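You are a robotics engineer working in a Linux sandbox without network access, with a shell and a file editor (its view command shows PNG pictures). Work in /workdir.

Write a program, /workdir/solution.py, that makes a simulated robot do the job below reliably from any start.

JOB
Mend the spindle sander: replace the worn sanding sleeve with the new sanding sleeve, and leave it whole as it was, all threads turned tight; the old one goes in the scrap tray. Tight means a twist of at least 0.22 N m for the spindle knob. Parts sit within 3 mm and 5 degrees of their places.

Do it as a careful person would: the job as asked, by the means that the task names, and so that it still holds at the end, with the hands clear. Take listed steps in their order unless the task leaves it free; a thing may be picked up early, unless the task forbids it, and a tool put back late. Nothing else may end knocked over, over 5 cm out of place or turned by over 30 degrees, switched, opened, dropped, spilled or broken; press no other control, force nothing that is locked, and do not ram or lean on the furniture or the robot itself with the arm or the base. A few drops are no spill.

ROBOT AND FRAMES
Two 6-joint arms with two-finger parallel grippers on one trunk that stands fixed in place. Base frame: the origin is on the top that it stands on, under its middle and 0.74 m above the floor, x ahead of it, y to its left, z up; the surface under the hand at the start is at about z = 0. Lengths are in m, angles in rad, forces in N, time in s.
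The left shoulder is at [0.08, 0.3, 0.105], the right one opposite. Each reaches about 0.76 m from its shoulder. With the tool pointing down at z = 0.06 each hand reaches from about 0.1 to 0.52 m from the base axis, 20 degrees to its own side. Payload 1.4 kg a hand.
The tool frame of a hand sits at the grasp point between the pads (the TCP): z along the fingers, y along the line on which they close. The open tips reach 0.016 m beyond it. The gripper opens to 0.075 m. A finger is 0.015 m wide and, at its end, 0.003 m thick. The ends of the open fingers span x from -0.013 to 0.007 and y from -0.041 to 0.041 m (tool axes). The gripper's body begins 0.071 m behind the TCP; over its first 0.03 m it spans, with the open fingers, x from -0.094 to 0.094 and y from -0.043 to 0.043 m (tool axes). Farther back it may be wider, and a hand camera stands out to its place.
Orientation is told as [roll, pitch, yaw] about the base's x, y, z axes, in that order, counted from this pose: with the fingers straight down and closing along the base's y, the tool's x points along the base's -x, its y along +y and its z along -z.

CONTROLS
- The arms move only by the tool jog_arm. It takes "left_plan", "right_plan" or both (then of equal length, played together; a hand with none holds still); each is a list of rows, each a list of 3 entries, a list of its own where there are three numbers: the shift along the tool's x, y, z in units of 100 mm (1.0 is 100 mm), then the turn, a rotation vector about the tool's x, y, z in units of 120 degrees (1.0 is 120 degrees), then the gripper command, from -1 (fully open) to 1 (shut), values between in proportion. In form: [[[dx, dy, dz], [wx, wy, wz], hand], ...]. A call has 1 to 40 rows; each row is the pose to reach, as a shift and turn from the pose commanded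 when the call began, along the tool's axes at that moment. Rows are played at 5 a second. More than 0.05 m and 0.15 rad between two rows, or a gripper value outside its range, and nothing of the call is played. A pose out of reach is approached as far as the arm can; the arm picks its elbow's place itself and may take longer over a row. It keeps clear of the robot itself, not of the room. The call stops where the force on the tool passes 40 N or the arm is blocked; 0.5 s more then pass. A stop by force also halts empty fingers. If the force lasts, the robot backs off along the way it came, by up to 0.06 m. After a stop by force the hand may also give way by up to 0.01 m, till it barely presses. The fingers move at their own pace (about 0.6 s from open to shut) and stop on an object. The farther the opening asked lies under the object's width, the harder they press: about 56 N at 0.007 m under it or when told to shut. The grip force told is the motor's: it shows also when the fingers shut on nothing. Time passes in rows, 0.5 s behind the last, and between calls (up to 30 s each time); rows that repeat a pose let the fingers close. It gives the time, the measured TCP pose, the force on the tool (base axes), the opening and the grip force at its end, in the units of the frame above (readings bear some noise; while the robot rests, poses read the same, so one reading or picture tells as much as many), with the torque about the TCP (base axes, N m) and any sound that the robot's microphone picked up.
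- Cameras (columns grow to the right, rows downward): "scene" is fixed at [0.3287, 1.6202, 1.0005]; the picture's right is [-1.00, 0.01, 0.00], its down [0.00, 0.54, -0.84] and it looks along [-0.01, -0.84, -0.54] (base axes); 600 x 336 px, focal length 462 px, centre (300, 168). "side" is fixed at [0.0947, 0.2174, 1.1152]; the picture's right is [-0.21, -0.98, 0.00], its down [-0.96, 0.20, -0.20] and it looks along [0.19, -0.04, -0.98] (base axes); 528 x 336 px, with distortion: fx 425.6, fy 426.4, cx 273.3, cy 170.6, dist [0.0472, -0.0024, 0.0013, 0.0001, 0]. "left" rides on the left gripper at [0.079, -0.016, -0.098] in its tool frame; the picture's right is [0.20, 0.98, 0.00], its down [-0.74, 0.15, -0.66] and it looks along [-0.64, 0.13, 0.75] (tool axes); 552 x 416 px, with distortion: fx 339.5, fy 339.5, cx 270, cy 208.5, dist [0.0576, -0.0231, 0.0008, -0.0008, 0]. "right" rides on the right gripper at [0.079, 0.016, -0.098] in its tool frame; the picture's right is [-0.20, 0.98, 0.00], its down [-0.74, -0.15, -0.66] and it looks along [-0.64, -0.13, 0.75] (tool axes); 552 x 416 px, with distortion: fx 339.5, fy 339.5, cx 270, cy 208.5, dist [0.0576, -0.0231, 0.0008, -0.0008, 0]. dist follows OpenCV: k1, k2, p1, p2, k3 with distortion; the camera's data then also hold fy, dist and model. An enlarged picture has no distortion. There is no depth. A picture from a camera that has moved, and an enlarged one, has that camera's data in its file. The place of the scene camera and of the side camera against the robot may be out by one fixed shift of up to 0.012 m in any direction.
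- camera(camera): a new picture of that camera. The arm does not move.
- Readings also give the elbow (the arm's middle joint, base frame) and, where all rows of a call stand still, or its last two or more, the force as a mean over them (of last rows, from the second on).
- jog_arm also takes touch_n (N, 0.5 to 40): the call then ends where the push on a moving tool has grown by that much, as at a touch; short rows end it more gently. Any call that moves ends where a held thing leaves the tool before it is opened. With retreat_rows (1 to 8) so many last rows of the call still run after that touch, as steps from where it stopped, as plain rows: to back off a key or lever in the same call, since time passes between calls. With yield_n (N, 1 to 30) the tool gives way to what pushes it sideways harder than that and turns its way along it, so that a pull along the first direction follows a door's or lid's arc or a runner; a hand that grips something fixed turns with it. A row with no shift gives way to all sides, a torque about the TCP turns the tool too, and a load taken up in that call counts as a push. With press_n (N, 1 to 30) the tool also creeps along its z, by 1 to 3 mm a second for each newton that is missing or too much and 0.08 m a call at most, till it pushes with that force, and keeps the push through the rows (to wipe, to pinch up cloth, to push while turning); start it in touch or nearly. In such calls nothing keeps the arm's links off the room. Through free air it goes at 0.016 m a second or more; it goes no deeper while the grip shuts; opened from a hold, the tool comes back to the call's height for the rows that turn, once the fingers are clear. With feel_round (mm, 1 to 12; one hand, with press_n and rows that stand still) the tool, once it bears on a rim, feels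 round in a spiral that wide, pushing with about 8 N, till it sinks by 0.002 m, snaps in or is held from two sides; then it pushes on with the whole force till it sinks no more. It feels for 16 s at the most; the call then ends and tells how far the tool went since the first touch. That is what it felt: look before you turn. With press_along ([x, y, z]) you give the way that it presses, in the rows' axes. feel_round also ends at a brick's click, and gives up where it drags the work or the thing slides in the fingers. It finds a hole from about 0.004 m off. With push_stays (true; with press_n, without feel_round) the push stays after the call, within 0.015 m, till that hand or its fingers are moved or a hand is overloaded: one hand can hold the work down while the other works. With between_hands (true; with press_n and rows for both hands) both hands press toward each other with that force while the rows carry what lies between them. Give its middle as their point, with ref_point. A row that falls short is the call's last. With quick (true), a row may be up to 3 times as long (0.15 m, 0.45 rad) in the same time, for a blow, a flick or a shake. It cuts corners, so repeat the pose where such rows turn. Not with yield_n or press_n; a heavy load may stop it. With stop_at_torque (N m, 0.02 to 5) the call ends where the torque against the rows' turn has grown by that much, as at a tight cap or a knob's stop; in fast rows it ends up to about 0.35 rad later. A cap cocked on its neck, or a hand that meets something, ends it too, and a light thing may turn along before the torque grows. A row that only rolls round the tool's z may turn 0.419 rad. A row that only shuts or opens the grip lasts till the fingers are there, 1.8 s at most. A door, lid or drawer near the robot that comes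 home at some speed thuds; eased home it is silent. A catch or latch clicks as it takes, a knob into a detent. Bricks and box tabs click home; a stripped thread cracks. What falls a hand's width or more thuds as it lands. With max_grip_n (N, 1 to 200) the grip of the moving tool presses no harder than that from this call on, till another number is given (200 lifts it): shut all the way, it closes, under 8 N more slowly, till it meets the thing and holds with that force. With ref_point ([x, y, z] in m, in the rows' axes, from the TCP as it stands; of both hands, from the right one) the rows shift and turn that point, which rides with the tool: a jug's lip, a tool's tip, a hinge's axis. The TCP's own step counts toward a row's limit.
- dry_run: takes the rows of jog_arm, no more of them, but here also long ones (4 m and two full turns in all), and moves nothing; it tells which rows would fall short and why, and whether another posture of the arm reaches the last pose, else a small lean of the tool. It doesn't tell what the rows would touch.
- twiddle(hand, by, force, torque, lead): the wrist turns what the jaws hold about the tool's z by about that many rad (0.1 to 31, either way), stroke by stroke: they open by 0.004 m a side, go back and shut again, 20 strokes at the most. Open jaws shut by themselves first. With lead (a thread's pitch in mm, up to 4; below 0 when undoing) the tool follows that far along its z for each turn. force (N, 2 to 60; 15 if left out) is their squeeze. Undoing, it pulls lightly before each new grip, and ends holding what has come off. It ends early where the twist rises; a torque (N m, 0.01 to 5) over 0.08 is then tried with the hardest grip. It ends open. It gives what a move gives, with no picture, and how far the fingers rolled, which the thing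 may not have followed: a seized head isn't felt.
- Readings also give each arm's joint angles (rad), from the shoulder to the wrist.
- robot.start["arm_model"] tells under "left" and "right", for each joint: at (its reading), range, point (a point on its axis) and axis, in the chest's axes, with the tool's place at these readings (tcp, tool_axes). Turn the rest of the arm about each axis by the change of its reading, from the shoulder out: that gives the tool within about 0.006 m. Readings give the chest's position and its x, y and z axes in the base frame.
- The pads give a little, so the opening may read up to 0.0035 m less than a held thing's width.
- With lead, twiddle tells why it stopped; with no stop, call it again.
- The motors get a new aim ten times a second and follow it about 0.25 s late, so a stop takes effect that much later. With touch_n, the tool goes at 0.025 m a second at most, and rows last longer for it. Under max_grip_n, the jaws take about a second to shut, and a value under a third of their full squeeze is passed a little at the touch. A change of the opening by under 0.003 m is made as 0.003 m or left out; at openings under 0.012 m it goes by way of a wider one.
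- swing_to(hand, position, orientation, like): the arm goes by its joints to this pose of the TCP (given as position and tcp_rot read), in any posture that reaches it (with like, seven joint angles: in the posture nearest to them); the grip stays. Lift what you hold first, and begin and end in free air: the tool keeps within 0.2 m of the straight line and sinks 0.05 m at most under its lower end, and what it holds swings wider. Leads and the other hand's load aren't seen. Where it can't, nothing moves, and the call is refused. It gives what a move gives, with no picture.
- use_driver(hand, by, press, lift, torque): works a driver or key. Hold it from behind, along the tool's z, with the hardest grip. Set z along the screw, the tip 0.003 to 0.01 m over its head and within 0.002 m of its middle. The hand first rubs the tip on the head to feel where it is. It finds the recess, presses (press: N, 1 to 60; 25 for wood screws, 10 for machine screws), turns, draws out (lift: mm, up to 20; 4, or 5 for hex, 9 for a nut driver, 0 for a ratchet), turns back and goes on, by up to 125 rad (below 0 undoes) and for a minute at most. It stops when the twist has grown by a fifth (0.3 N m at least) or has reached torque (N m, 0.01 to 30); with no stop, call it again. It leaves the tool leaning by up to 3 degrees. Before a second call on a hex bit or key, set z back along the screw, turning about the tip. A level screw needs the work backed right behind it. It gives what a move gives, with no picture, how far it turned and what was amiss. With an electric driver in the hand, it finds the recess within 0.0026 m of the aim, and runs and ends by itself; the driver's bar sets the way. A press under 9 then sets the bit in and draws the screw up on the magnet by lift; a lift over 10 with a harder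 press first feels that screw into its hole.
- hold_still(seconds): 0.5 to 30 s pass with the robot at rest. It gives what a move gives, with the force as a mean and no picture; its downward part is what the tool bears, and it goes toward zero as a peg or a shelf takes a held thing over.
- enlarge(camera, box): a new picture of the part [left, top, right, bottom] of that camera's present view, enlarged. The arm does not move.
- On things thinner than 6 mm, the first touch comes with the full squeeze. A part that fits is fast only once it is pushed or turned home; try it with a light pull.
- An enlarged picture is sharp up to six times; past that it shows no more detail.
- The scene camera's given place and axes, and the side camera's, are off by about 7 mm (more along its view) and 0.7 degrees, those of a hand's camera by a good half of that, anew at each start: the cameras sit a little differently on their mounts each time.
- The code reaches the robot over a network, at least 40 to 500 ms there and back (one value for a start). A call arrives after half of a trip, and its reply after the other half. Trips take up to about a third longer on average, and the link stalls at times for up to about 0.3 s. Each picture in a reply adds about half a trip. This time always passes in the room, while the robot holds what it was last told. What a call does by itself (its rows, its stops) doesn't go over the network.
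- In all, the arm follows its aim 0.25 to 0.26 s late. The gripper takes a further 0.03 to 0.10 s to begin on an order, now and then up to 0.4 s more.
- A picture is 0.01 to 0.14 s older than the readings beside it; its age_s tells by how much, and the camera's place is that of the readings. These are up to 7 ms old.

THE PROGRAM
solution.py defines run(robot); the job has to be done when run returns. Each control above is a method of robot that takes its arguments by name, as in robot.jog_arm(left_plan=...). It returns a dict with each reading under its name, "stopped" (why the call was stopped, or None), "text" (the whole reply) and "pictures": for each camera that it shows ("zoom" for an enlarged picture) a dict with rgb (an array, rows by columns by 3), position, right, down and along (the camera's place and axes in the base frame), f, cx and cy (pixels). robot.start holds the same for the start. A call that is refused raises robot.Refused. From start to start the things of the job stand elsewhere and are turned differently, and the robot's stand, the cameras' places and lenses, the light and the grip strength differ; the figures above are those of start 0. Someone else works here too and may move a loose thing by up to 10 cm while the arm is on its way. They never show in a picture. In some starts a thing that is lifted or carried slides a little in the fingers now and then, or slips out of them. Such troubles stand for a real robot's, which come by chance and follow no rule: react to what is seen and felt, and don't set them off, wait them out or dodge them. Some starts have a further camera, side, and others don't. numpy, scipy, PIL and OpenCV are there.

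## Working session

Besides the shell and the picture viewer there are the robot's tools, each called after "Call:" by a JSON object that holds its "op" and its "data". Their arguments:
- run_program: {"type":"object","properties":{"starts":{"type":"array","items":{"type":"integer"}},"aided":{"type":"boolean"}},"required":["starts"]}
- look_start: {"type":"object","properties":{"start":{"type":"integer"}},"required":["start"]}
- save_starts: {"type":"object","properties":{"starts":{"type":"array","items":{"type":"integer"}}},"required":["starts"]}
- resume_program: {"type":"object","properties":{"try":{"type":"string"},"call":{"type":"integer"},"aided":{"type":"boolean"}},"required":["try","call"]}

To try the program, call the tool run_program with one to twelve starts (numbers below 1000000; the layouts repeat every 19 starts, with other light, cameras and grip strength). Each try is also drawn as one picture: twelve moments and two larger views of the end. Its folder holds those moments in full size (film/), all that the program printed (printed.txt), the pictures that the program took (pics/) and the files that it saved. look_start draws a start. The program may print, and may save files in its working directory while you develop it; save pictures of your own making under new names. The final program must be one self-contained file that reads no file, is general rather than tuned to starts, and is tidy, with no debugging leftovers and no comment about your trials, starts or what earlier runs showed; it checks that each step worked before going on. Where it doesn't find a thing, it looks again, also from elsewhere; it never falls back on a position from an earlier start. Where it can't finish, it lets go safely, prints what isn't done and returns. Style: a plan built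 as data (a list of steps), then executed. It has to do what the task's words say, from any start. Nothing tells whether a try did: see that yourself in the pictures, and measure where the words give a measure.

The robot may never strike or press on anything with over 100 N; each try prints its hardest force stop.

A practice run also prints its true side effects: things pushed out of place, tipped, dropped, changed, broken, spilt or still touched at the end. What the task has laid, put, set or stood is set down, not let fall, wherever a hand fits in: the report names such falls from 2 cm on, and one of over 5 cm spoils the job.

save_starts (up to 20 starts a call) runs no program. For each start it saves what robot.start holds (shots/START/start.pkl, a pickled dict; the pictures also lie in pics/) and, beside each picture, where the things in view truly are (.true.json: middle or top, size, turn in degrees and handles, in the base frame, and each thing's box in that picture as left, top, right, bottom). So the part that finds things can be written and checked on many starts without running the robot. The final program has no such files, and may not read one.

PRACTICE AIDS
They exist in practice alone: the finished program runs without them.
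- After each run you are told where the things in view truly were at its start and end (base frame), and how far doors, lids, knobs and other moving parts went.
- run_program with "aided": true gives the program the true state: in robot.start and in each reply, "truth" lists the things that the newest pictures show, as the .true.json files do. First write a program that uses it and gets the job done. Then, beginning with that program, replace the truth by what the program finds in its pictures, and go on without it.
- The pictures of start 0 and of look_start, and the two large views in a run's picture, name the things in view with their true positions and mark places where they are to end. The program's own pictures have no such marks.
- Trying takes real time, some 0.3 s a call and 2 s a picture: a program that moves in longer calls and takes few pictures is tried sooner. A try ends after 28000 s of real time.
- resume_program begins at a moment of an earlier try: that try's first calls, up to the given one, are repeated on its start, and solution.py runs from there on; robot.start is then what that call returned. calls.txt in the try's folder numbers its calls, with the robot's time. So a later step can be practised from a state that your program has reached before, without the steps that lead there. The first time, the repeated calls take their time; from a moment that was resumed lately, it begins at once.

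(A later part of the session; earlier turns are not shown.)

```bash
cd /workdir && cat src/p4_arm.py
```

```text
# ------------------------------------------------------------------------------ arms

OPEN = 0.075
TIPS_CLEAR, LOAD_CLEAR = 0.104, 0.086       # heights for travelling over the spindle
CONTACT = 0.0045                            # a hand that stays this far above its aim bears on something

# The outline of an open finger, and the corners of the palm and of the hand camera, in the tool frame.
FINGER = np.array([[-94, 64, -57], [-48.23, 39.6, -34.19], [-16.41, 37.47, 0.91], [-3.84, 37.45, 14.83],
                   [6.32, 37.47, 14.87], [7.12, 40.04, 15.31], [7.16, 44.91, -12.22], [7.16, 63.65, -56.97]]) / 1000
PALM = np.array(list(product((-0.04, 0.004), (-0.09, 0, 0.09), [-0.06])))
CAMERA = np.array(list(product((0.07, 0.1), (-0.03, 0.03), (-0.088, -0.11))))


class Trouble(Exception):
    """Something went otherwise than planned."""


def fingers(opening):
    finger = FINGER + (opening - OPEN) / 2 * Y
    return finger, finger * [1, -1, 1]


def finger_edges(eye):
    return joined([line_edges(a, b, side * unit(np.cross(b - a, a - eye)), count, -LIGHT)
                   for side, corners in zip((1, -1), fingers(OPEN))
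                   for a, b, count in zip(corners[1:], corners[2:], (10, 10, 5, 2, 12, 10))])


def hand_points(opening):
    """Points on the hand camera and round the inner and outer faces of the fingers."""
    inner = np.linspace(FINGER[:-1], FINGER[1:], 4).reshape(-1, 3)
    outer = inner * (X + Z) + np.interp(inner[:, 2:], FINGER[:4:-1, 2], FINGER[:4:-1, 1]) * Y
    finger = np.r_[inner, outer] + (opening - OPEN) / 2 * Y
    return np.r_[CAMERA, finger, finger * [1, -1, 1]]


def lifted(pose, part=None, hold=None):
    """The tool's pose, raised till the hand, and a part that it holds so, pass over everything."""
    lowest = pose.place(hand_points(OPEN))[:, 2].min()
    if part is None:
        return pose + max(TIPS_CLEAR - lowest, 0) * Z
    return pose + max(LOAD_CLEAR - min(lowest, part.span(pose @ hold)[0]), 0) * Z


def drawn_back(pose):
    """The tool's pose, so far back along the fingers that the hand camera sees what they would grip."""
    return pose @ Pose(-min(0.07, (lifted(pose).p - pose.p)[2]) * Z)


class Arm:
    """One arm, commanded in true poses: what the readings miss is learnt from the hand camera."""
    JOINTS = [0, 1, 3, 4, 5, 6]
    # The errors are six joint offsets, a shift of the foot and the sag of four joints.
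    USUAL = np.r_[np.zeros(9), 0.035, 0, 0.07, 0.04]
    SPREAD = np.r_[0.05, np.full(5, 0.035), 0.02, 0.02, 0.01, 0.04, 0.03, 0.06, 0.04]

    def __init__(self, robot, name):
        self.robot, self.name = robot, name
        model, chest = robot.start["arm_model"][name], np.array(robot.start["chest position"])
        self.zero, self.limits, points, axes = (np.array(model[key])[self.JOINTS]
                                                for key in ("at", "range", "point", "axis"))
        self.points, self.axes = points + chest, unit(axes)
        self.tool = Pose(model["tcp"] + chest, squared_up(np.transpose(model["tool_axes"])))
        self.errors, self.trim, self.sightings = np.zeros(13), np.zeros(6), []
        self.grip, self.load, self.hold = -1.0, None, Pose()
        self.note(robot.start)
        self.aim = self.joints
        view = View(robot.start["pictures"][name])
        seen = view.snap(finger_edges, self.read(self.joints), [0.004] * 3 + [0.005] * 3,
                         (30, 20, 12, 6, 3), view.pose.p)
        self.mount = seen.pose.inverse() @ view.pose

    # Kinematics

    def chain(self, joints):
        """The tool's pose as the robot reckons it, with the joints' axes and a point on each."""
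        link, axes, points = Pose(), [], []
        for axis, point, R in zip(self.axes, self.points, turn(self.axes * (joints - self.zero)[:, None])):
            axes.append(link.R @ axis)
            points.append(link.place(point))
            link = link @ Pose(point - R @ point, R)
        return link @ self.tool, np.array(axes), np.array(points)

    def read(self, joints):
        return self.chain(joints)[0]

    def modelled(self, joints, errors):
        tool, axes, points = self.chain(joints)
        errors = errors + self.USUAL
        levers = dot(axes, np.cross(Z, tool.place(-0.12 * Z) - points))
        return self.read(joints + errors[:6] + levers * np.r_[0, errors[9:], 0]) + errors[6:9]

    def true(self, joints):
        return self.modelled(joints, self.errors).nudged(self.trim)

    def solve(self, pose, joints, forward=None, margin=0.04):
        """From a guess, the joint angles that come nearest to a pose, above all to its position."""
        low, high = self.limits.T + [[margin], [-margin]]
        joints, weights = np.clip(joints, low, high), np.repeat([1, 0.03], 3)
        for _ in range(15):
            tool, axes, points = self.chain(joints)
            J = np.c_[np.cross(axes, tool.p - points), axes] * weights
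            miss = (forward or self.true)(joints).change_to(pose) * weights
            step = lsq_linear(J.T, miss, np.clip([low - joints, high - joints], -0.4, 0.4), "bvls").x
            joints = joints + step
            if norm(step) < 2e-4:
                break
        return joints

    def posture(self, pose):
        swing, roll = bearing(pose.p - self.foot) * self.axes[0, 2], self.roll(pose) * self.axes[-1, 2]
        return self.solve(pose, np.array([swing, 0.3, 1.6, 1.2, pi / 2, roll]))

    def meets(self, joints, pose, lean=0.15):
        miss = self.true(joints).change_to(pose)
        return norm(miss[:3]) < 0.003 and norm(miss[3:]) < lean

    def reaches(self, *poses):
        """Whether it can go through these poses, the last one exactly, with room to spare round its own body."""
        stops = [self.aim]
        for pose in poses:
            stops.append(self.posture(pose))
            if not self.meets(stops[-1], pose, 0.01 if pose is poses[-1] else 0.06):
                return False
        stops += [np.clip(stops[-1] + [0, 0, 0.02, -0.02, 0, roll], *self.limits.T * 0.98) for roll in (-0.14, 0.14)]
        path = np.concatenate([np.linspace(a, b, 7)[1:] for a, b in zip(stops, stops[1:])])
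        return "fall short" not in self.robot.dry_run(**self.rows(path))["text"]

    def roll(self, pose):
        """How far the hand is turned from facing away from the arm's foot."""
        return wrap(bearing(np.cross(pose.R[:, 1], Z)) - bearing(pose.p - self.foot))

    def facing(self, point, roll=0.0, tilt=0.0):
        return Pose(point, tool_axes(bearing(point - self.foot) + roll, tilt))

    @property
    def foot(self):
        return (self.points[0] + self.errors[6:9]) * FLAT

    @property
    def pose(self):
        return self.true(self.joints)

    @property
    def aimed(self):
        return self.true(self.aim)

    # Sensing

    def note(self, reply):
        angles, position, rotation, self.opening = (
            reply[f"{self.name}_{key}"] for key in ("joint angles", "position", "tcp_rot", "gripper_width"))
        pose = Pose(position, Rotation.from_euler("xyz", rotation).as_matrix() @ DOWN)
        self.joints = self.solve(pose, np.array(angles)[self.JOINTS], self.read, -0.1)

    def view(self):
        view = View(self.robot.camera(camera=self.name)["pictures"][self.name]).seen_from(self.pose @ self.mount)
        for outline in (*fingers(self.opening), PALM):
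            view.blank(self.pose.place(outline))
        return view

    def twist(self):
        """The torque about the upright that the hand bears at rest."""
        return self.robot.hold_still(seconds=0.5)[f"{self.name}_torque"][2]

    def learn(self, pose):
        """Takes in where the tool has been seen to be."""
        def misses(errors):
            return np.concatenate([self.modelled(joints, errors).change_to(seen) / np.repeat([0.002, 0.008], 3)
                                   for joints, seen in self.sightings])

        if all(norm(self.joints - joints) > 0.15 for joints, _ in self.sightings):
            self.sightings.append((self.joints, pose))
            self.errors = robust_fit(misses, self.errors, self.SPREAD, 1, 30 if len(self.sightings) < 4 else 3)
        self.trim = self.modelled(self.joints, self.errors).change_to(pose)

    # Moving

    def rows(self, path):
        steps = (self.read(self.aim).inverse() @ self.read(joints) for joints in path)
        return {f"{self.name}_plan": [[list(step.p * 10), list(turn_of(step.R) / (2 * pi / 3)), self.grip]
                                      for step in steps]}

    def play(self, path, **options):
        """Goes through these joint angles; tells whether a limit among the options ended that."""
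        for first in range(0, len(path), 40):
            part = path[first:first + 40]
            reply = self.robot.jog_arm(**self.rows(part), **options)
            self.note(reply)
            stop = reply["stopped"]
            self.aim = self.joints if stop else part[-1]
            if self.load and (self.opening < self.load.width / 3 or "left the tool" in str(stop)):
                self.load.pose, self.load.fallen = (self.pose @ self.hold).at_height(0), True
                name, self.load, self.hold = self.load.name, None, Pose()
                raise Trouble(f"the {name} slipped out of the fingers")
            if stop and "stop_at_torque" not in options:
                raise Trouble(stop)
            if stop:
                return True
        return False

    def follow(self, poses, **options):
        path = [self.aim]
        for pose in poses:
            path.append(self.solve(pose, path[-1]))
            if not self.meets(path[-1], pose):
                raise Trouble(f"the {self.name} arm does not reach")
        return self.play(path[1:], **options)

    def move(self, pose, step=0.02):
        """In a straight line."""
        start = self.aimed
        change = start.change_to(pose)
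        count = int(max(norm(change[:3]) / step, norm(change[3:]) / 0.13)) + 1
        self.follow([start.nudged(change * (i + 1) / count) for i in range(count)])

    def spin(self, angle, centre, rise=0.0, **options):
        """About the upright through a centre."""
        start, count = self.aimed, int(abs(angle) / 0.13) + 1
        return self.follow([start.turned(share * angle * Z, centre) + share * rise * Z
                            for share in np.arange(1, count + 1) / count], **options)

    def aloft(self, pose):
        return lifted(pose, self.load, self.hold)

    def rise(self):
        top = self.aloft(self.aimed)
        if top.p[2] > self.aimed.p[2] + 0.004:
            self.move(top, 0.012)

    def travel(self, pose):
        """Rises and goes by the joints to hover over a pose."""
        self.rise()
        start, end = self.aim, self.posture(self.aloft(pose))
        poses = [self.true(joints) for joints in np.linspace(start, end, 11)]
        changes = np.array([a.change_to(b) for a, b in zip(poses, poses[1:])])
        count = int(10 * max(norm(changes[:, :3], axis=1).max() / 0.025, norm(changes[:, 3:], axis=1).max() / 0.12))
        path = np.linspace(start, end, count + 2)[1:]
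        self.play([self.solve(self.aloft(self.true(joints)), joints) for joints in path])

    def miss(self, pose):
        """How far the held part's foot, or else the TCP, is from where it would be in that pose."""
        return (pose @ self.hold).p - (self.pose @ self.hold).p

    def settle(self, pose, tolerance=0.0006):
        """Goes to a pose nearby and makes up for the joints' softness and friction."""
        self.move(pose)
        for _ in range(5):
            if norm(self.miss(pose)) < tolerance:
                break
            self.move(self.aimed + 0.8 * self.miss(pose))

    def lower(self, pose, step=0.008):
        """Goes down to a pose or till something bears the hand; gives the height still left."""
        slack = (self.pose.p - self.aimed.p)[2].clip(-0.001, 0.001)
        for _ in range(40):
            miss = self.miss(pose)
            if miss[2] > -0.0008 or (self.pose.p - self.aimed.p)[2] - slack > CONTACT:
                break
            self.move(self.aimed + np.maximum(miss, [-1, -1, -step]) * [0.6, 0.6, 1], 0.004)
        return -self.miss(pose)[2]

    def ease(self, press=0.001):
        """Bears only lightly on what is under it."""
        self.move(self.aimed.at_height(self.pose.p[2] - press))

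    def open(self, opening=OPEN):
        self.load, self.hold, self.grip = None, Pose(), 1 - 2 * min(opening, OPEN) / OPEN
        if abs(self.opening - opening) > 0.003:
            self.play([self.aim] * 3)

    def close_on(self, part):
        self.grip = 1.0
        self.play([self.aim] * 3, max_grip_n=part.force)
        if abs(self.opening - part.width) > 0.004:
            self.open(self.opening + 0.02)
            raise Trouble(f"the fingers missed the {part.name}")
        hold = self.pose.inverse() @ part.pose
        self.load, self.hold = part, hold + -part.middle(hold) * Y
```

```bash
cd /workdir && cat src/p5_job.py
```

```text
# ------------------------------------------------------------------------------ the job

LOOK_HEIGHT = 0.145
GAP = 0.026                 # by which the open fingers are wider than a part
SNUG, TIGHT = 0.4, 0.65     # N m; the second is well over what is asked for, as the wrist's friction is in it
SPOTS = np.array(list(product((-0.033, 0.033), (-0.1, 0.1), [PLATE_TOP])))      # for parts, on the plate
TRIES = np.r_[np.zeros((2, 3)), ring(0.0012, 4), ring(0.0022, 6)]               # to find a hole


class Job:
    def __init__(self, robot):
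        self.robot = robot
        self.arms = [Arm(robot, name) for name in ("left", "right")]
        self.sander = Sander("sander", RED, ((0.3, 3), (-0.5, 0.2), (-4, 4)), 0.25)
        self.tray = Tray("scrap tray", YELLOW, ((-0.05, 0.45), (-3, -0.5), (-4, 4)), 0.15)
        self.new = Sleeve("new sleeve", RED, ((0.33, 3), (-0.8, 0.1), (-4, 4)), 0.3)
        self.worn = Sleeve("worn sleeve", -LIGHT, ((-0.08, 0.33), (-0.5, 0.12), (-4, -0.2)), 0.6)
        self.washer = Washer("washer", GREY, ((-0.13, 0.16), (-0.22, 0.15), (-1.1, 4)), 0.6)
        self.knob = Knob("knob", -LIGHT, ((-0.18, 0.22), (-0.35, 0.18), (-4, -0.5)), 0.7)
        self.parts = [self.new, self.worn, self.washer, self.knob]
        self.roll = 0.0     # of the wrist, for taking and laying things

    # What is where

    @property
    def spindle(self):
        return self.sander.pose.p

    @property
    def worker(self):
        return self.nearest_arm(self.spindle)

    def nearest_arm(self, place):
        return min(self.arms, key=lambda arm: apart(arm.foot, place))

    def on_spindle(self, place):
        return self.sander.pose is not None and apart(place, self.spindle) < 0.01

    def within(self, thing, half, places):
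        if thing.pose is None:
            return np.zeros(len(places), bool)
        return np.all(abs(thing.pose.inverse().place(places)[:, :2]) < half, axis=1)

    def in_tray(self, part):
        return self.within(self.tray, TRAY_HALF, part.middle(part.pose)[None])[0]

    def level(self, places):
        """The height of what would bear a part at these places."""
        return np.select([self.within(self.sander, PLATE_HALF, places), self.within(self.tray, TRAY_HALF, places)],
                         [PLATE_TOP, TRAY_FLOOR])

    def heights(self, places, around):
        """How high things stand at these places, apart from those at the point gripped."""
        rim = (self.within(self.tray, np.add(TRAY_HALF, 0.005), places)
               & ~self.within(self.tray, np.add(TRAY_HALF, -0.009), places))
        heights = np.where(rim, TRAY_RIM, self.level(places))
        posts = [(self.spindle, 0.019, DRUM_TOP), (self.spindle, 0.004, ROD_TOP)]
        posts += [(part.middle(part.pose), part.radius, part.span(part.pose)[1]) for part in self.parts if part.pose]
        for middle, radius, top in posts:
            if apart(middle, around) > 0.01:
                heights = np.maximum(heights, (top + 0.006) * (apart(places, middle) < radius + 0.006))
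        return heights

    def free_spots(self, part, arm):
        """Spots on the plate that no other part is on, the handiest for that arm first."""
        others = [other.middle(other.pose) for other in self.parts if other is not part and other.pose]
        spots = [spot for spot in self.sander.pose.place(SPOTS) if all(apart(spot, at) > 0.055 for at in others)]
        return [Pose(spot) for spot in sorted(spots, key=lambda spot: apart(spot, arm.foot))]

    def tray_spots(self):
        spots = np.array([(0, 0, 0), *product((-0.035, 0.035), (-0.02, 0.02), [0])])
        return [Pose(spot).at_height(TRAY_FLOOR) for spot in self.tray.pose.place(spots)]

    # Looking

    def look(self, arm):
        """A picture from the hand; where it shows the plate, that corrects the arm's pose."""
        view = arm.view()
        if arm.sightings:
            close = len(arm.sightings) > 2
            spread = [0.002] * 3 + [0.007] * 3 if close else [0.008] * 3 + [0.03] * 3
            fit = view.snap(plate_edges, self.sander.pose, spread, (13, 9, 6, 4, 3)[close:], arm.pose.p)
            if fit.count >= 80:
                arm.learn(self.sander.pose @ fit.pose.inverse() @ arm.pose)
        return view.seen_from(arm.pose @ arm.mount)

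    def search(self, thing, view, middle, half):
        def level(places):
            """Leaves out places beyond the arms' reach, and those that the spindle hides."""
            sights = [places + (view.pose.p - places) * z / view.pose.p[2] for z in (0, 0.03, DRUM_TOP, ROD_TOP)]
            hidden = np.min(apart(np.array(sights), self.spindle), axis=0) < 0.015
            far = np.min([apart(places, arm.foot) for arm in self.arms], axis=0) > 0.6
            return np.where(hidden | far, np.nan, self.level(places))

        return thing.search(view, middle, half, level if thing in self.parts else lambda places: 0)

    def fit_on_spindle(self, part, view):
        low = min(part.seat, Knob.tight)
        spread = [0.001, 0.001, (part.mouth - low) / 2 + 0.002, 0.005, 0.005, 3.4 / part.grips_round]
        return part.fit(view, Pose(self.spindle + (low + part.mouth) / 2 * Z), spread)

    def sees(self, thing, view, place, half=0.16):
        """Whether the thing shows near a place. If so, its pose is noted."""
        fits = []
        if thing.pose and apart(thing.pose.p, place) < 0.02:
            fits.append(thing.refine(view, thing.pose))
        if thing in self.parts and apart(place, self.spindle) < half:
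            fits.append(self.fit_on_spindle(thing, view))
        if half > 0.01 or not self.on_spindle(place):
            fits.append(self.search(thing, view, place, half))
        fit = best_fit(fits)
        if fit.share >= thing.enough:
            thing.pose = fit.pose
        return fit.share >= thing.enough

    def viewpoints(self, arm, place, radius):
        """Ever new poses from which the hand camera sees a thing this big ahead of the fingers, the best first."""
        def cost(pose):
            x, y, z = (pose @ arm.mount).inverse().place(place)
            return norm([x / 2, y + 0.42 * z - 0.8 * radius]) / max(z, 0.01) + z

        toward, taken = bearing(place - arm.foot), [arm.pose]
        poses = [arm.facing(arm.foot + distance * heading(toward + aside) + LOOK_HEIGHT * Z, roll, tilt)
                 for distance, aside, roll, tilt in product((0.15, 0.2, 0.25, 0.3), (0, 0.35, -0.35),
                                                            (0, 0.7, -0.7, 1.4, -1.4), (0, 0.25, 0.5))]
        for pose in sorted(poses, key=cost)[:60]:
            new = all(pose.angle_to(old) > 0.5 or apart(pose.p, old.p) > 0.1 for old in taken)
            if new and pose.p[0] > 0.1 and arm.reaches(pose):
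                taken.append(pose)
                yield pose

    def hints(self, thing):
        """Where to look, and how often: where it was, where the fixed cameras see it, and then all over."""
        if thing.pose:
            yield thing.pose.p, 2
        self.park()
        views = [View(self.robot.camera(camera=name)["pictures"][name])
                 for name in self.robot.start["pictures"] if name not in ("left", "right")]
        fits = [self.search(thing, view, 0.3 * X, 0.7) for view in views]
        yield from ((fit.pose.p, 2) for fit in sorted(fits, key=lambda fit: -fit.share) if fit.share > 0.2)
        for arm in self.arms:
            inward = -np.sign(arm.foot[1])
            for angle, distance in ((0.9, 0.3), (1, 0.14), (0.3, 0.36), (0, 0.16), (-0.4, 0.3), (-1, 0.2)):
                yield arm.foot + distance * heading(inward * angle), 1

    def sights(self, thing, place, half, looks):
        """Whether the nearer hand sees the thing round a place in one of so many looks."""
        arm = self.nearest_arm(place)
        self.park(but=arm)
        for pose in islice(self.viewpoints(arm, place, thing.radius), looks):
            arm.travel(pose)
            if self.sees(thing, self.look(arm), place, half):
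                return True
        return False

    def locate(self, thing):
        """Finds a thing with a hand camera, and makes sure of it from another side."""
        for place, looks in self.hints(thing):
            if self.sights(thing, place, 0.16, looks) and self.sights(thing, thing.pose.p, 0.05, 2):
                return
        raise Trouble(f"the {thing.name} is nowhere to be seen")

    def meet_plate(self, arm):
        """A hand's first sight of the plate. That of the nearer hand fixes the frame for all the rest."""
        fit = self.search(self.sander, arm.view(), self.spindle, 0.12)
        if fit.count >= 80 and fit.share >= self.sander.enough:
            if not any(other.sightings for other in self.arms):
                self.sander.pose = fit.pose.upright().at_height(0)
            seen = min((fit.pose @ end for end in swept(Pose(), 2 * pi, pi)), key=self.sander.pose.angle_to)
            arm.learn(self.sander.pose @ seen.inverse() @ arm.pose)

    def calibrate(self):
        """Lets each hand look at the plate from several sides."""
        for arm in sorted(self.arms, key=lambda arm: apart(arm.foot, self.spindle)):
            away = unit(self.spindle - arm.foot)
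            distance = min(apart(self.spindle, arm.foot) - 0.02, 0.32)
            for back, roll, tilt in ((0.04, 0, 0), (0, -0.6, 0), (0.05, 0, 0.3), (0, 0.6, 0)):
                self.go(arm, arm.facing(arm.foot + (distance - back) * away + LOOK_HEIGHT * Z, roll, tilt))
                (self.look if arm.sightings else self.meet_plate)(arm)
            if len(arm.sightings) < 3:
                raise Trouble(f"the {arm.name} hand does not see the plate well enough")
        for part, z in ((self.worn, Sleeve.seat), (self.washer, Washer.seat), (self.knob, Knob.tight)):
            part.pose = self.sander.pose.at_height(z)

    # Handling

    def park(self, but=None):
        for arm in self.arms:
            pose = arm.facing(arm.foot + 0.18 * heading(0.4 * np.sign(arm.foot[1])) + 0.155 * Z)
            if arm is not but and norm(arm.pose.p - pose.p) > 0.03:
                arm.travel(pose)

    def go(self, arm, pose):
        self.park(but=arm)
        arm.travel(pose)

    def handiest(self, arm, part, poses, grip, roll):
        """Of the part's poses at which the arm has room to grip it so and to lift it, the one nearest that roll."""
        for pose in sorted(poses, key=lambda pose: abs(arm.roll(pose @ grip) - roll)):
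            tool = pose @ grip
            if tool.R[2, 2] > -0.5 or abs(tool.R[2, 1]) > 0.13 or abs(arm.roll(tool)) > 2.2:
                continue
            back = drawn_back(tool)
            hand = np.concatenate([at.place(hand_points(part.width + GAP)) for at in (tool, back)])
            if np.any(hand[:, 2] < self.heights(hand, part.middle(pose)) - 0.005):
                continue
            if arm.reaches(lifted(back), back, lifted(tool, part, grip.inverse()), tool):
                return pose
        return None

    def target(self, arm, part, places, grip):
        """The pose to give a part at the first of these places that the arm can bring it to."""
        for place in places:
            roll = self.roll
            if part is self.knob and self.on_spindle(place.p):
                roll = pi / 2       # leaves a half turn for the thread
                if grip.R[2, 2] > -0.985:
                    continue
            elif abs(place.R[2, 2]) < 0.5:
                roll = pi * (grip.R[2, 0] < 0)      # its top toward the arm, which can then stand it up
            poses = [place.turned(yaw * Z, part.middle(place)) for yaw in np.arange(24) * pi / 12]
            pose = self.handiest(arm, part, poses, grip, roll)
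            if pose:
                return pose
        return None

    def destination(self, arm, places):
        """The same for the part in the hand, which has to go somewhere."""
        pose = self.target(arm, arm.load, places, arm.hold.inverse())
        if pose is None:
            raise Trouble(f"the {arm.name} arm finds no place for the {arm.load.name}")
        return pose

    def plan(self, part, arms, places):
        """An arm, the part's frame and the grip in it to take it by, and its pose at one of the places."""
        for arm in sorted(arms, key=lambda arm: max(apart(arm.foot, pose.p) for pose in [part.pose] + places[:1])):
            self.park(but=arm)
            for hold in part.holds:
                grip = part.grip(*hold)
                start = self.handiest(arm, part, part.alike(part.pose), grip, self.roll)
                end = start and self.target(arm, part, places, grip)
                if end:
                    return arm, start, grip, end
        return None

    def confirm(self, arm, part, pose, near):
        """The part's frame nearest to a pose, as the hand sees it now."""
        if self.sees(part, self.look(arm), part.middle(pose), near):
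            part.pose = min(part.alike(part.pose), key=pose.angle_to)
            if part.pose.angle_to(pose) < 0.5:
                return part.pose
        raise Trouble(f"the {part.name} is not where it should be")

    def pick(self, arm, part, start, grip):
        back = drawn_back(start @ grip)
        self.go(arm, back)
        arm.open(part.width + GAP)
        arm.move(back)
        start = self.confirm(arm, part, start, 0.02)
        arm.move((start @ grip).at_height(arm.pose.p[2]))
        arm.move((start @ grip).at_height(min(part.span(start)[1] + 0.026, arm.pose.p[2])))
        if arm.lower(start @ grip) > 0.006:
            raise Trouble(f"the fingers did not get down to the {part.name}")
        start = self.confirm(arm, part, start, 0.006)
        arm.move(arm.aimed + arm.miss(start @ grip) * FLAT)
        arm.close_on(part)
        self.lift(arm)

    def lift(self, arm):
        arm.move(arm.aimed + 0.014 * Z, 0.004)
        if (arm.aimed.p - arm.pose.p)[2] > 0.008:
            name = arm.load.name
            self.release(arm)
            raise Trouble(f"the {name} is stuck")
        arm.rise()

    def measure_hold(self, arm):
        """Looks at how the part lies in the fingers."""
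        part, view = arm.load, self.look(arm).seen_from(arm.mount)
        fit = part.fit(view, arm.hold, [0.004, 0.001, 0.014, 0.02, 0.3, 0.02])
        if fit.share < part.enough:
            fit = best_fit([fit, part.fit(view, arm.hold, [0.012, 0.001, 0.014, 0.02, 0.8, 0.02])])
        if fit.share < 0.85 * part.enough:
            raise Trouble(f"the {part.name} lies askew in the fingers")
        arm.hold = fit.pose

    def set_down(self, arm, end):
        tool = end @ arm.hold.inverse()
        arm.move(tool.at_height(arm.pose.p[2]))
        arm.move(tool + 0.04 * Z)
        if arm.lower(tool + 0.006 * Z) > 0.014:
            raise Trouble(f"something is in the way of the {arm.load.name}")
        arm.lower(tool + -0.012 * Z, 0.004)
        self.release(arm)

    def release(self, arm):
        part = arm.load
        part.pose = arm.pose @ arm.hold
        arm.ease()
        arm.open(part.width + GAP)
        arm.move(drawn_back(arm.aimed), 0.012)

    def insert(self, arm, end):
        """Lowers the held part onto the spindle, and tries again a little aside where it jams."""
        part = arm.load
        for aside in TRIES:
            above = end.at_height(part.mouth + 0.004) + aside
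            arm.settle(above @ arm.hold.inverse(), 0.0015)
            self.measure_hold(arm)
            tool = above @ arm.hold.inverse()
            arm.settle(tool)
            left = arm.lower(tool + -min(0.016, above.p[2] - part.seat) * Z, 0.003)
            if part is self.knob and left < 0.0045 and self.engage(arm):
                return
            if part is not self.knob and left < 0.003 and arm.lower(end @ arm.hold.inverse() + -0.005 * Z) < 0.008:
                return
            arm.move(arm.aimed.at_height(tool.p[2] + 0.002))
        raise Trouble(f"the {part.name} does not go onto the spindle")

    def put(self, arm, end):
        part = arm.load
        self.go(arm, end @ arm.hold.inverse())
        if self.on_spindle(end.p):
            self.insert(arm, end)
            self.release(arm)
        else:
            self.measure_hold(arm)
            self.set_down(arm, end)
        self.confirm(arm, part, end, 0.01)
        part.upset = part.pose.R[2, 2] < 0.9

    def fetch(self, part, arms, places):
        """Gets the part into one of these hands, ready for one of the places; gives the arm and the pose there.

        Where no grip serves both ends, the part is first stood on the plate, or else laid there, and taken anew.
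        """
        for _ in range(6):
            spots = [spot for spot in self.free_spots(part, self.nearest_arm(places[0].p))
                     if apart(spot.p, part.middle(part.pose)) > 0.02]
            plan = direct = self.plan(part, arms, places)
            plan = plan or self.plan(part, self.arms, spots)
            plan = plan or self.plan(part, self.arms, [spot @ rest for rest in part.lying() for spot in spots])
            if plan is None:
                break
            arm, start, grip, end = plan
            self.pick(arm, part, start, grip)
            if direct:
                return arm, end
            self.put(arm, end)
        raise Trouble(f"no arm can bring the {part.name} to its place")

    def lay_aside(self, part):
        arm, spots = self.worker, self.free_spots(part, self.worker)
        if arm.load:
            self.put(arm, self.destination(arm, spots))
        elif self.on_spindle(part.pose.p):
            self.put(*self.fetch(part, [arm], spots))

    def mount(self, part):
        if not self.on_spindle(part.pose.p) or part.pose.p[2] > part.seat + 0.002:
            self.put(*self.fetch(part, [self.worker], [Pose(self.spindle + part.seat * Z)]))

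    def scrap(self, part, tray):
        fallen, part.fallen = part.fallen, False
        if self.in_tray(part) and not fallen:
            return
        arm, end = self.fetch(part, self.arms, self.tray_spots())
        self.go(arm, end @ arm.hold.inverse())
        if not self.sees(tray, self.look(arm), end.p, 0.12):
            raise Trouble("the scrap tray is not where it was")
        self.put(arm, self.destination(arm, self.tray_spots()))
        if not (self.sees(tray, self.look(arm), tray.pose.p, 0.03) and self.in_tray(part)):
            raise Trouble(f"the {part.name} is not seen in the scrap tray")

    # The thread

    def grip_knob(self, roll):
        """Closes on the knob on the spindle, between the lobes that bring the wrist nearest that roll."""
        arm, knob = self.worker, self.knob
        grip = knob.grip(*knob.holds[0])
        arm.open(0.06)
        if not self.on_spindle(arm.pose.p):
            self.go(arm, arm.facing(self.spindle, roll))
        arm.spin(roll - arm.roll(arm.aimed), self.spindle)
        fit = self.fit_on_spindle(knob, self.look(arm))
        if fit.share < knob.enough:
            raise Trouble("the knob is not seen on the spindle")
        poses = knob.alike(Pose(self.spindle, fit.pose.upright().R).at_height(fit.pose.p[2]))
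        knob.pose = min((pose for pose in poses if abs(arm.roll(pose @ grip)) < 2),
                        key=lambda pose: abs(arm.roll(pose @ grip) - roll))
        tool = knob.pose @ grip
        if arm.pose.p[2] > tool.p[2] + 0.004:
            arm.move(tool.at_height(arm.aimed.p[2]))
            if arm.lower(tool) > 0.003:
                raise Trouble("the fingers did not get down to the knob")
        arm.settle(tool, 0.002)
        arm.close_on(knob)
        return arm

    def stroke(self, arm, roll, **options):
        angle = roll - arm.roll(arm.aimed)
        return arm.spin(angle, self.spindle, PITCH * angle / (2 * pi), **options)

    def comes_off(self, arm):
        """Pulls lightly on the knob."""
        height, aimed = arm.pose.p[2], arm.aimed
        arm.move(aimed.at_height(height + 0.01), 0.004)
        if arm.pose.p[2] > height + 0.0025:
            return True
        arm.move(aimed.at_height(height))
        return False

    def unscrew(self, knob):
        if not self.on_spindle(knob.pose.p):
            return
        for _ in range(24):
            arm = self.grip_knob(-pi / 2)
            self.stroke(arm, pi / 2)
            if self.comes_off(arm):
                self.lift(arm)
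                return
        raise Trouble("the knob does not come off")

    def engage(self, arm):
        """Gives the knob its first half turn; tells whether the thread took."""
        arm.ease(0.0025)
        self.stroke(arm, -pi / 2)
        if not self.comes_off(arm):
            return True
        self.stroke(arm, pi / 2)
        return False

    def run_down(self, knob):
        self.mount(knob)
        for _ in range(24):
            arm = self.grip_knob(pi / 2)
            arm.ease()
            if self.stroke(arm, -pi / 2, stop_at_torque=SNUG):
                return
        raise Trouble("the knob does not come down")

    def tighten(self, knob):
        """Turns the knob on bit by bit till it bears the full torque at rest."""
        self.run_down(knob)
        arm, twist = self.grip_knob(pi / 2), 0
        arm.ease()
        while twist < TIGHT and arm.roll(arm.aimed) > -pi / 2:
            arm.spin(-0.08, self.spindle)
            twist = arm.twist()
        self.release(arm)
        if twist < TIGHT:
            raise Trouble("the knob does not get tight")
        if self.confirm(arm, knob, knob.pose, 0.01).p[2] > knob.tight + 0.0025:
            self.unscrew(knob)
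            raise Trouble("the knob jams before it is down")
        print(f"The knob bears {twist:.2f} N m.")

    # After trouble

    def clear_hand(self, arm):
        """Lets go of what sits on the spindle, and sets any other load down."""
        part = arm.load
        if part:
            foot = (arm.pose @ arm.hold).p
            if self.on_spindle(foot) and foot[2] < part.mouth - 0.002:
                self.release(arm)
            else:
                end = self.destination(arm, self.free_spots(part, arm) + [part.pose] * (not self.on_spindle(part.pose.p)))
                self.go(arm, end @ arm.hold.inverse())
                self.set_down(arm, end)
        arm.rise()
        arm.open()

    def recover(self, things):
        """Empties the hands and looks for these things afresh."""
        for arm in self.arms:
            self.clear_hand(arm)
        for thing in things:
            thing.upset = True
            self.locate(thing)
```

```bash
cd /workdir && cat src/p6_plan.py && cat dev/harness.py && ls dev dev/data 2>/dev/null | head -100
```

```text
# ------------------------------------------------------------------------------ the plan

ATTEMPTS = (0, 0, -0.8, 0.8, 0, -0.4, 0.4, 0)      # the roll of the wrist in each attempt at a step


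def steps(job):
    """Each step is its name, its action and the things that it acts on."""
    return [
        ("find the sander", job.locate, job.sander),
        ("calibrate the hands on its plate", job.calibrate),
        ("find the scrap tray", job.locate, job.tray),
        ("find the new sleeve", job.locate, job.new),
        ("unscrew the knob", job.unscrew, job.knob),
        ("lay the knob aside", job.lay_aside, job.knob),
        ("lay the washer aside", job.lay_aside, job.washer),
        ("put the worn sleeve in the scrap tray", job.scrap, job.worn, job.tray),
        ("put the new sleeve on the drum", job.mount, job.new),
        ("put the washer back", job.mount, job.washer),
        ("put the knob back", job.mount, job.knob),
        ("tighten the knob", job.tighten, job.knob),
        ("take the hands away", job.park),
    ]


def succeeds(job, name, action, *things):
    for attempt, roll in enumerate(ATTEMPTS):
        job.roll = roll
        try:
            if attempt:
                job.recover(things)
            action(*things)
            return True
        except (Trouble, job.robot.Refused) as trouble:
            print(f"{name}: {trouble}")
    return False


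def run(robot):
    job = Job(robot)
    plan = steps(job)
    while plan and succeeds(job, *plan[0]):
        print("Done:", plan.pop(0)[0])
    if plan:
        succeeds(job, "let go", job.recover, [])
        print("Not done:", "; ".join(step[0] for step in plan))


# ---- dev harness
import pickle, time as _time, traceback, sys as _sys
np.set_printoptions(precision=4, suppress=True, linewidth=220)
import builtins as _b
_dbg = []
def dbg(*a):
    _dbg.append(' '.join(map(str, a)))
    if VERBOSE: _b.print(*a)
def print(*a, **k):
    _dbg.append(' '.join(map(str, a)))
    if VERBOSE or not (_dbg[-1].startswith('Done') or DROP and 'slipped' in _dbg[-1]): _b.print(*a)
class Logged:
    def __init__(s, robot, replay=None, upto=0, live=True):
        s.r = robot; s.live = live
        s.Refused = robot.Refused if robot else RuntimeError
        s.old = pickle.load(open(f'/workdir/runs/{replay}/log.pkl', 'rb')) if replay else None
        s.upto = upto
        s.start = s.old[0][2] if s.old else robot.start
        if NOSIDE: s.start = dict(s.start, pictures={k: v for k, v in s.start['pictures'].items() if k != 'side'})
        s.log = [('start', {}, s.start)]; s.truth = {}; s.keep(s.start); s.fits = []
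    def keep(s, r):
        s.fresh = {t['name']: t for t in r.get('truth', []) if 'centre' in t}
        s.truth.update(s.fresh)
    def __getattr__(s, n):
        def f(**k):
            i = len(s.log)
            if s.old and i <= s.upto:
                on, ok, r = s.old[i]
                assert on == n, (i, on, n)
            else:
                if not s.live: raise SystemExit
                r = getattr(s.r, n)(**k)
            s.log.append((n, k, r))
            if n == 'camera': s.keep(r)
            if r.get('stopped'): dbg('      STOP', i, r['stopped'])
            for l in r['text'].split('\n'):
                if 'sound' in l or 'heard' in l: print('      SOUND', i, l)
            return r
        return f
NAMES = {'new sleeve': 'new sanding sleeve', 'worn sleeve': 'worn sanding sleeve', 'washer': 'spindle washer', 'knob': 'spindle knob', 'scrap tray': 'scrap tray'}
def instrument(bot):
    def N(): return len(bot.log) - 1
    J = {}
    def after(cls, name, show):
        f = getattr(cls, name)
        def g(*a, **k):
            r = f(*a, **k)
            try: show(r, *a)
            except Exception as e: dbg('HOOK', name, repr(e))
            return r
        setattr(cls, name, g)
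    def before(cls, name, show):
        f = getattr(cls, name)
        def g(*a, **k):
            show(*a); return f(*a, **k)
        setattr(cls, name, g)
    def mm(v): return np.round(np.asarray(v) * 1e3, 1)
    def site():
        t = [t for t in bot.start.get('truth', []) if t['name'] in ('spindle knob', 'spindle washer', 'worn sanding sleeve')]
        if not t or J['job'].sander.pose is None: return None
        T = Pose(np.array(t[0]['centre']) * FLAT, turn(np.radians(t[0]['yaw'] + 90) * Z))
        return J['job'].sander.pose @ T.inverse()
    def err(thing, pose):
        t = bot.fresh.get(NAMES.get(thing.name)); W = site()
        if not t or not W or pose is None: return ''
        c = pose.place(getattr(thing, 'height', 0.04) / 2 * Z)
        return f"err {mm(c - W.place(np.array(t['centre'])))} yaw {t['yaw']} truetilt {t['tilt']} z {t['foot_top_z']}"
    def showfit(tag, thing, f, pose=None):
        pose = pose or f.pose
        if pose is not None: dbg(f'   [{N()}] {tag} {thing.name} share {f.share:.2f} n {f.count} at {mm(pose.p)} tilt {np.degrees(np.arccos(min(1, abs(pose.R[2, 2])))):.1f} {err(thing, pose)}')
        else: dbg(f'   [{N()}] {tag} {thing.name} nothing')
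    after(Job, '__init__', lambda r, j, *a: (J.update(job=j), setattr(bot, 'job', j)))
    def rec(r, thing, view, *a):
        bot.fits.append((N(), thing.name, view.pose.p, view.pose.R, r.pose.p, r.pose.R, r.share, r.count))
    after(Thing, 'tinted', rec)
    after(Job, 'search', lambda f, j, th, *a: showfit('search', th, f))
    after(Job, 'fit_on_spindle', lambda f, j, th, *a: showfit('spindle', th, f))
    def hold(r, j, arm):
        b = max([f for f in bot.fits if f[0] == N()], key=lambda f: f[6])
        showfit(f'hold {mm(arm.hold.p)}', arm.load, Fit(arm.pose @ arm.hold, b[7], b[6]))
    after(Job, 'measure_hold', hold)
    def learn(arm, pose):
        c = arm.pose.change_to(pose); dbg(f'   [{N()}] sight {arm.name} n {J.get("n")} {mm(c[:3])} {np.degrees(c[3:]).round(2)}')
    before(Arm, 'learn', learn)
    after(View, 'snap', lambda f, v, model, *a: J.update(n=f.count))
    after(Arm, 'lower', lambda r, a, *k: dbg(f'   [{N()}] lower left {r*1e3:.1f} lag {mm(a.pose.p - a.aimed.p)} miss {mm(a.miss(k[0]))}'))
    after(Arm, 'close_on', lambda r, a, p: dbg(f'   [{N()}] closed {a.name} on {p.name} {a.opening}'))
    after(Arm, 'settle', lambda r, a, p, *k: dbg(f'   [{N()}] settled {mm(a.miss(p))}'))
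    after(Job, 'stroke', lambda r, j, a, *k: dbg(f'   [{N()}] stroke roll {a.roll(a.pose):.2f} z {a.pose.p[2]:.4f} w {a.opening}'))
    after(Job, 'comes_off', lambda r, j, a: dbg(f'   [{N()}] comes off {r}'))
    after(Arm, 'twist', lambda r, a: dbg(f'   [{N()}] twist {r} roll {a.roll(a.pose):.2f} w {a.opening}'))
    def plan(r, j, part, *a):
        if r: arm, start, grip, end = r[:4]; dbg(f'   [{N()}] plan {part.name} {arm.name} grip {mm(grip.p)} tilt {np.degrees(np.arccos(-grip.R[2,2])):.0f} from {mm(start.p)} roll {arm.roll(start @ grip):.2f} to {mm(end.p)} roll {arm.roll(end @ grip):.2f}')
        else: dbg(f'   [{N()}] plan {part.name}: none')
    after(Job, 'plan', plan)
def inject(bot):
    seed = int(abs(bot.start['left_position'][0] * 1e4 + bot.start['right_position'][2] * 1e7)) + DROP.get('seed', 0)
    rng = np.random.default_rng(seed); other = DROP['others'][seed % len(DROP['others'])]
    todo = list(DROP['all']) + list(other); S = dict(left=None, carry=False); print('drops', todo)
    close_on, play = Arm.close_on, Arm.play
    def closed(arm, part):
        close_on(arm, part)
        key = part.name[:3] + ('<' if bot.job.on_spindle(part.pose.p) else '>')
        S.update(key=key, left=int(rng.integers(1, 11 if part.name[0] in 'wk' and part.name[1] != 'o' else 14)) if key in todo else None)
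    def played(arm, path, **o):
        if arm.load and S['carry'] and S['left'] is not None and bot.old is None or (arm.load and S['carry'] and S['left'] is not None and len(bot.log) > bot.upto):
            if len(path) < S['left']: S['left'] -= len(path)
            else:
                k = S['left']; S['left'] = None; todo.remove(S['key'])
                path = (list(path) + [path[-1]] * 6)[:k + 1]; path += [path[-1]] * 7
                rows = arm.rows(path); r = list(rows.values())[0]
                for row in r[k - 1:k + 3]: row[2] = 1 - 2 * min(arm.load.width + 0.016, OPEN) / OPEN
                bot.jog_arm(**rows); arm.aim = path[-1]; dbg('      DROP', S['key'], k); path = path[-1:] * 2
        return play(arm, path, **o)
    def carrying(f):
        def g(*a):
            was, S['carry'] = S['carry'], True
            try: return f(*a)
            finally: S['carry'] = was
        return g
    Arm.close_on, Arm.play, Arm.rise, Arm.travel = closed, played, carrying(Arm.rise), carrying(Arm.travel)
def probe(bot):
    job = bot.job; arm = job.grip_knob(pi / 2); arm.ease(); out = []
    def yaw():
        bot.camera(camera=arm.name); return bot.fresh.get('spindle knob', {}).get('yaw')
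    y0 = yaw()
    for i in range(12):
        arm.spin(-0.05, job.spindle); r = bot.hold_still(seconds=0.5)
        y = yaw(); out.append(f"{r[arm.name + '_torque'][2]:.2f}/{(y0 - y + 180) % 360 - 180:.0f}")
        if (y0 - y + 180) % 360 - 180 > 5: break
    print('probe', y0, ' '.join(out)); job.release(arm); job.park()
_run = run
def run(robot):
    bot = Logged(robot, REPLAY, UPTO, robot is not None); instrument(bot); DROP and inject(bot); t0 = _time.process_time()
    try:
        _run(bot)
        if PROBE and _dbg[-1].startswith('Done: take the hands'): probe(bot)
    except Exception: print(''.join(traceback.format_exc().splitlines(True)[-7:]))
    finally:
        print('calls', len(bot.log), 'pictures', sum(e[0] == 'camera' for e in bot.log), 'cpu', round(_time.process_time() - t0))
        if robot is not None: open('debug.txt', 'w').write('\n'.join(_dbg) + '\n'); pickle.dump(bot.log, open('log.pkl', 'wb')); pickle.dump(bot.fits, open('fits.pkl', 'wb'))
    return bot
dev:
D.py
S.py
_all.py
a.txt
b.txt
ba.pkl
ba.py
ba2.pkl
ba2.py
ba3.pkl
ba3.py
cal.py
cmd.py_
cmdtrack.py
col.pkl
colstat.py
data
db.py
drops.py
dump.py
dump_views.py
e1.py
e10.py
e11.py
e12.py
e2.py
e3.py
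e4.py
e5.py
e6.py
e7.py
e8.py
e9.py
ed.py
fing.pkl
fing.py
fing2.py
fit_shape.py
harness.py
k.txt
kin.py
lay.py
lib0.py
lib1.py
lib2.py
lm.py
m_scene0.png
m_scene1.png
m_side0.png
m_side1.png
mont.py
off.py
ov.py
rd.py
rect.py
s.txt
src_v1
st.py
t.py
t2.txt
t_aim.py
t_col.py
t_det.py
t_false.py
t_hand.py
t_hold.py
t_palm.py
t_plan.py
t_reach.py
t_sc.py
t_search.py
t_spin.py
t_spin2.py
t_tint.py
t_tray.py
t_tray2.py
t_vp.py
t_zoom.py
up.txt
v.png
v1.png
v2.png
v_knob.png
v_sleeve.png
v_washer.png
views.pkl
vis.py
w.txt

dev/data:
022_start0.pkl
022_start1.pkl
022_start12.pkl
022_start14.pkl
022_start15.pkl
022_start18.pkl
022_start2.pkl
022_start3.pkl
022_start4.pkl
```

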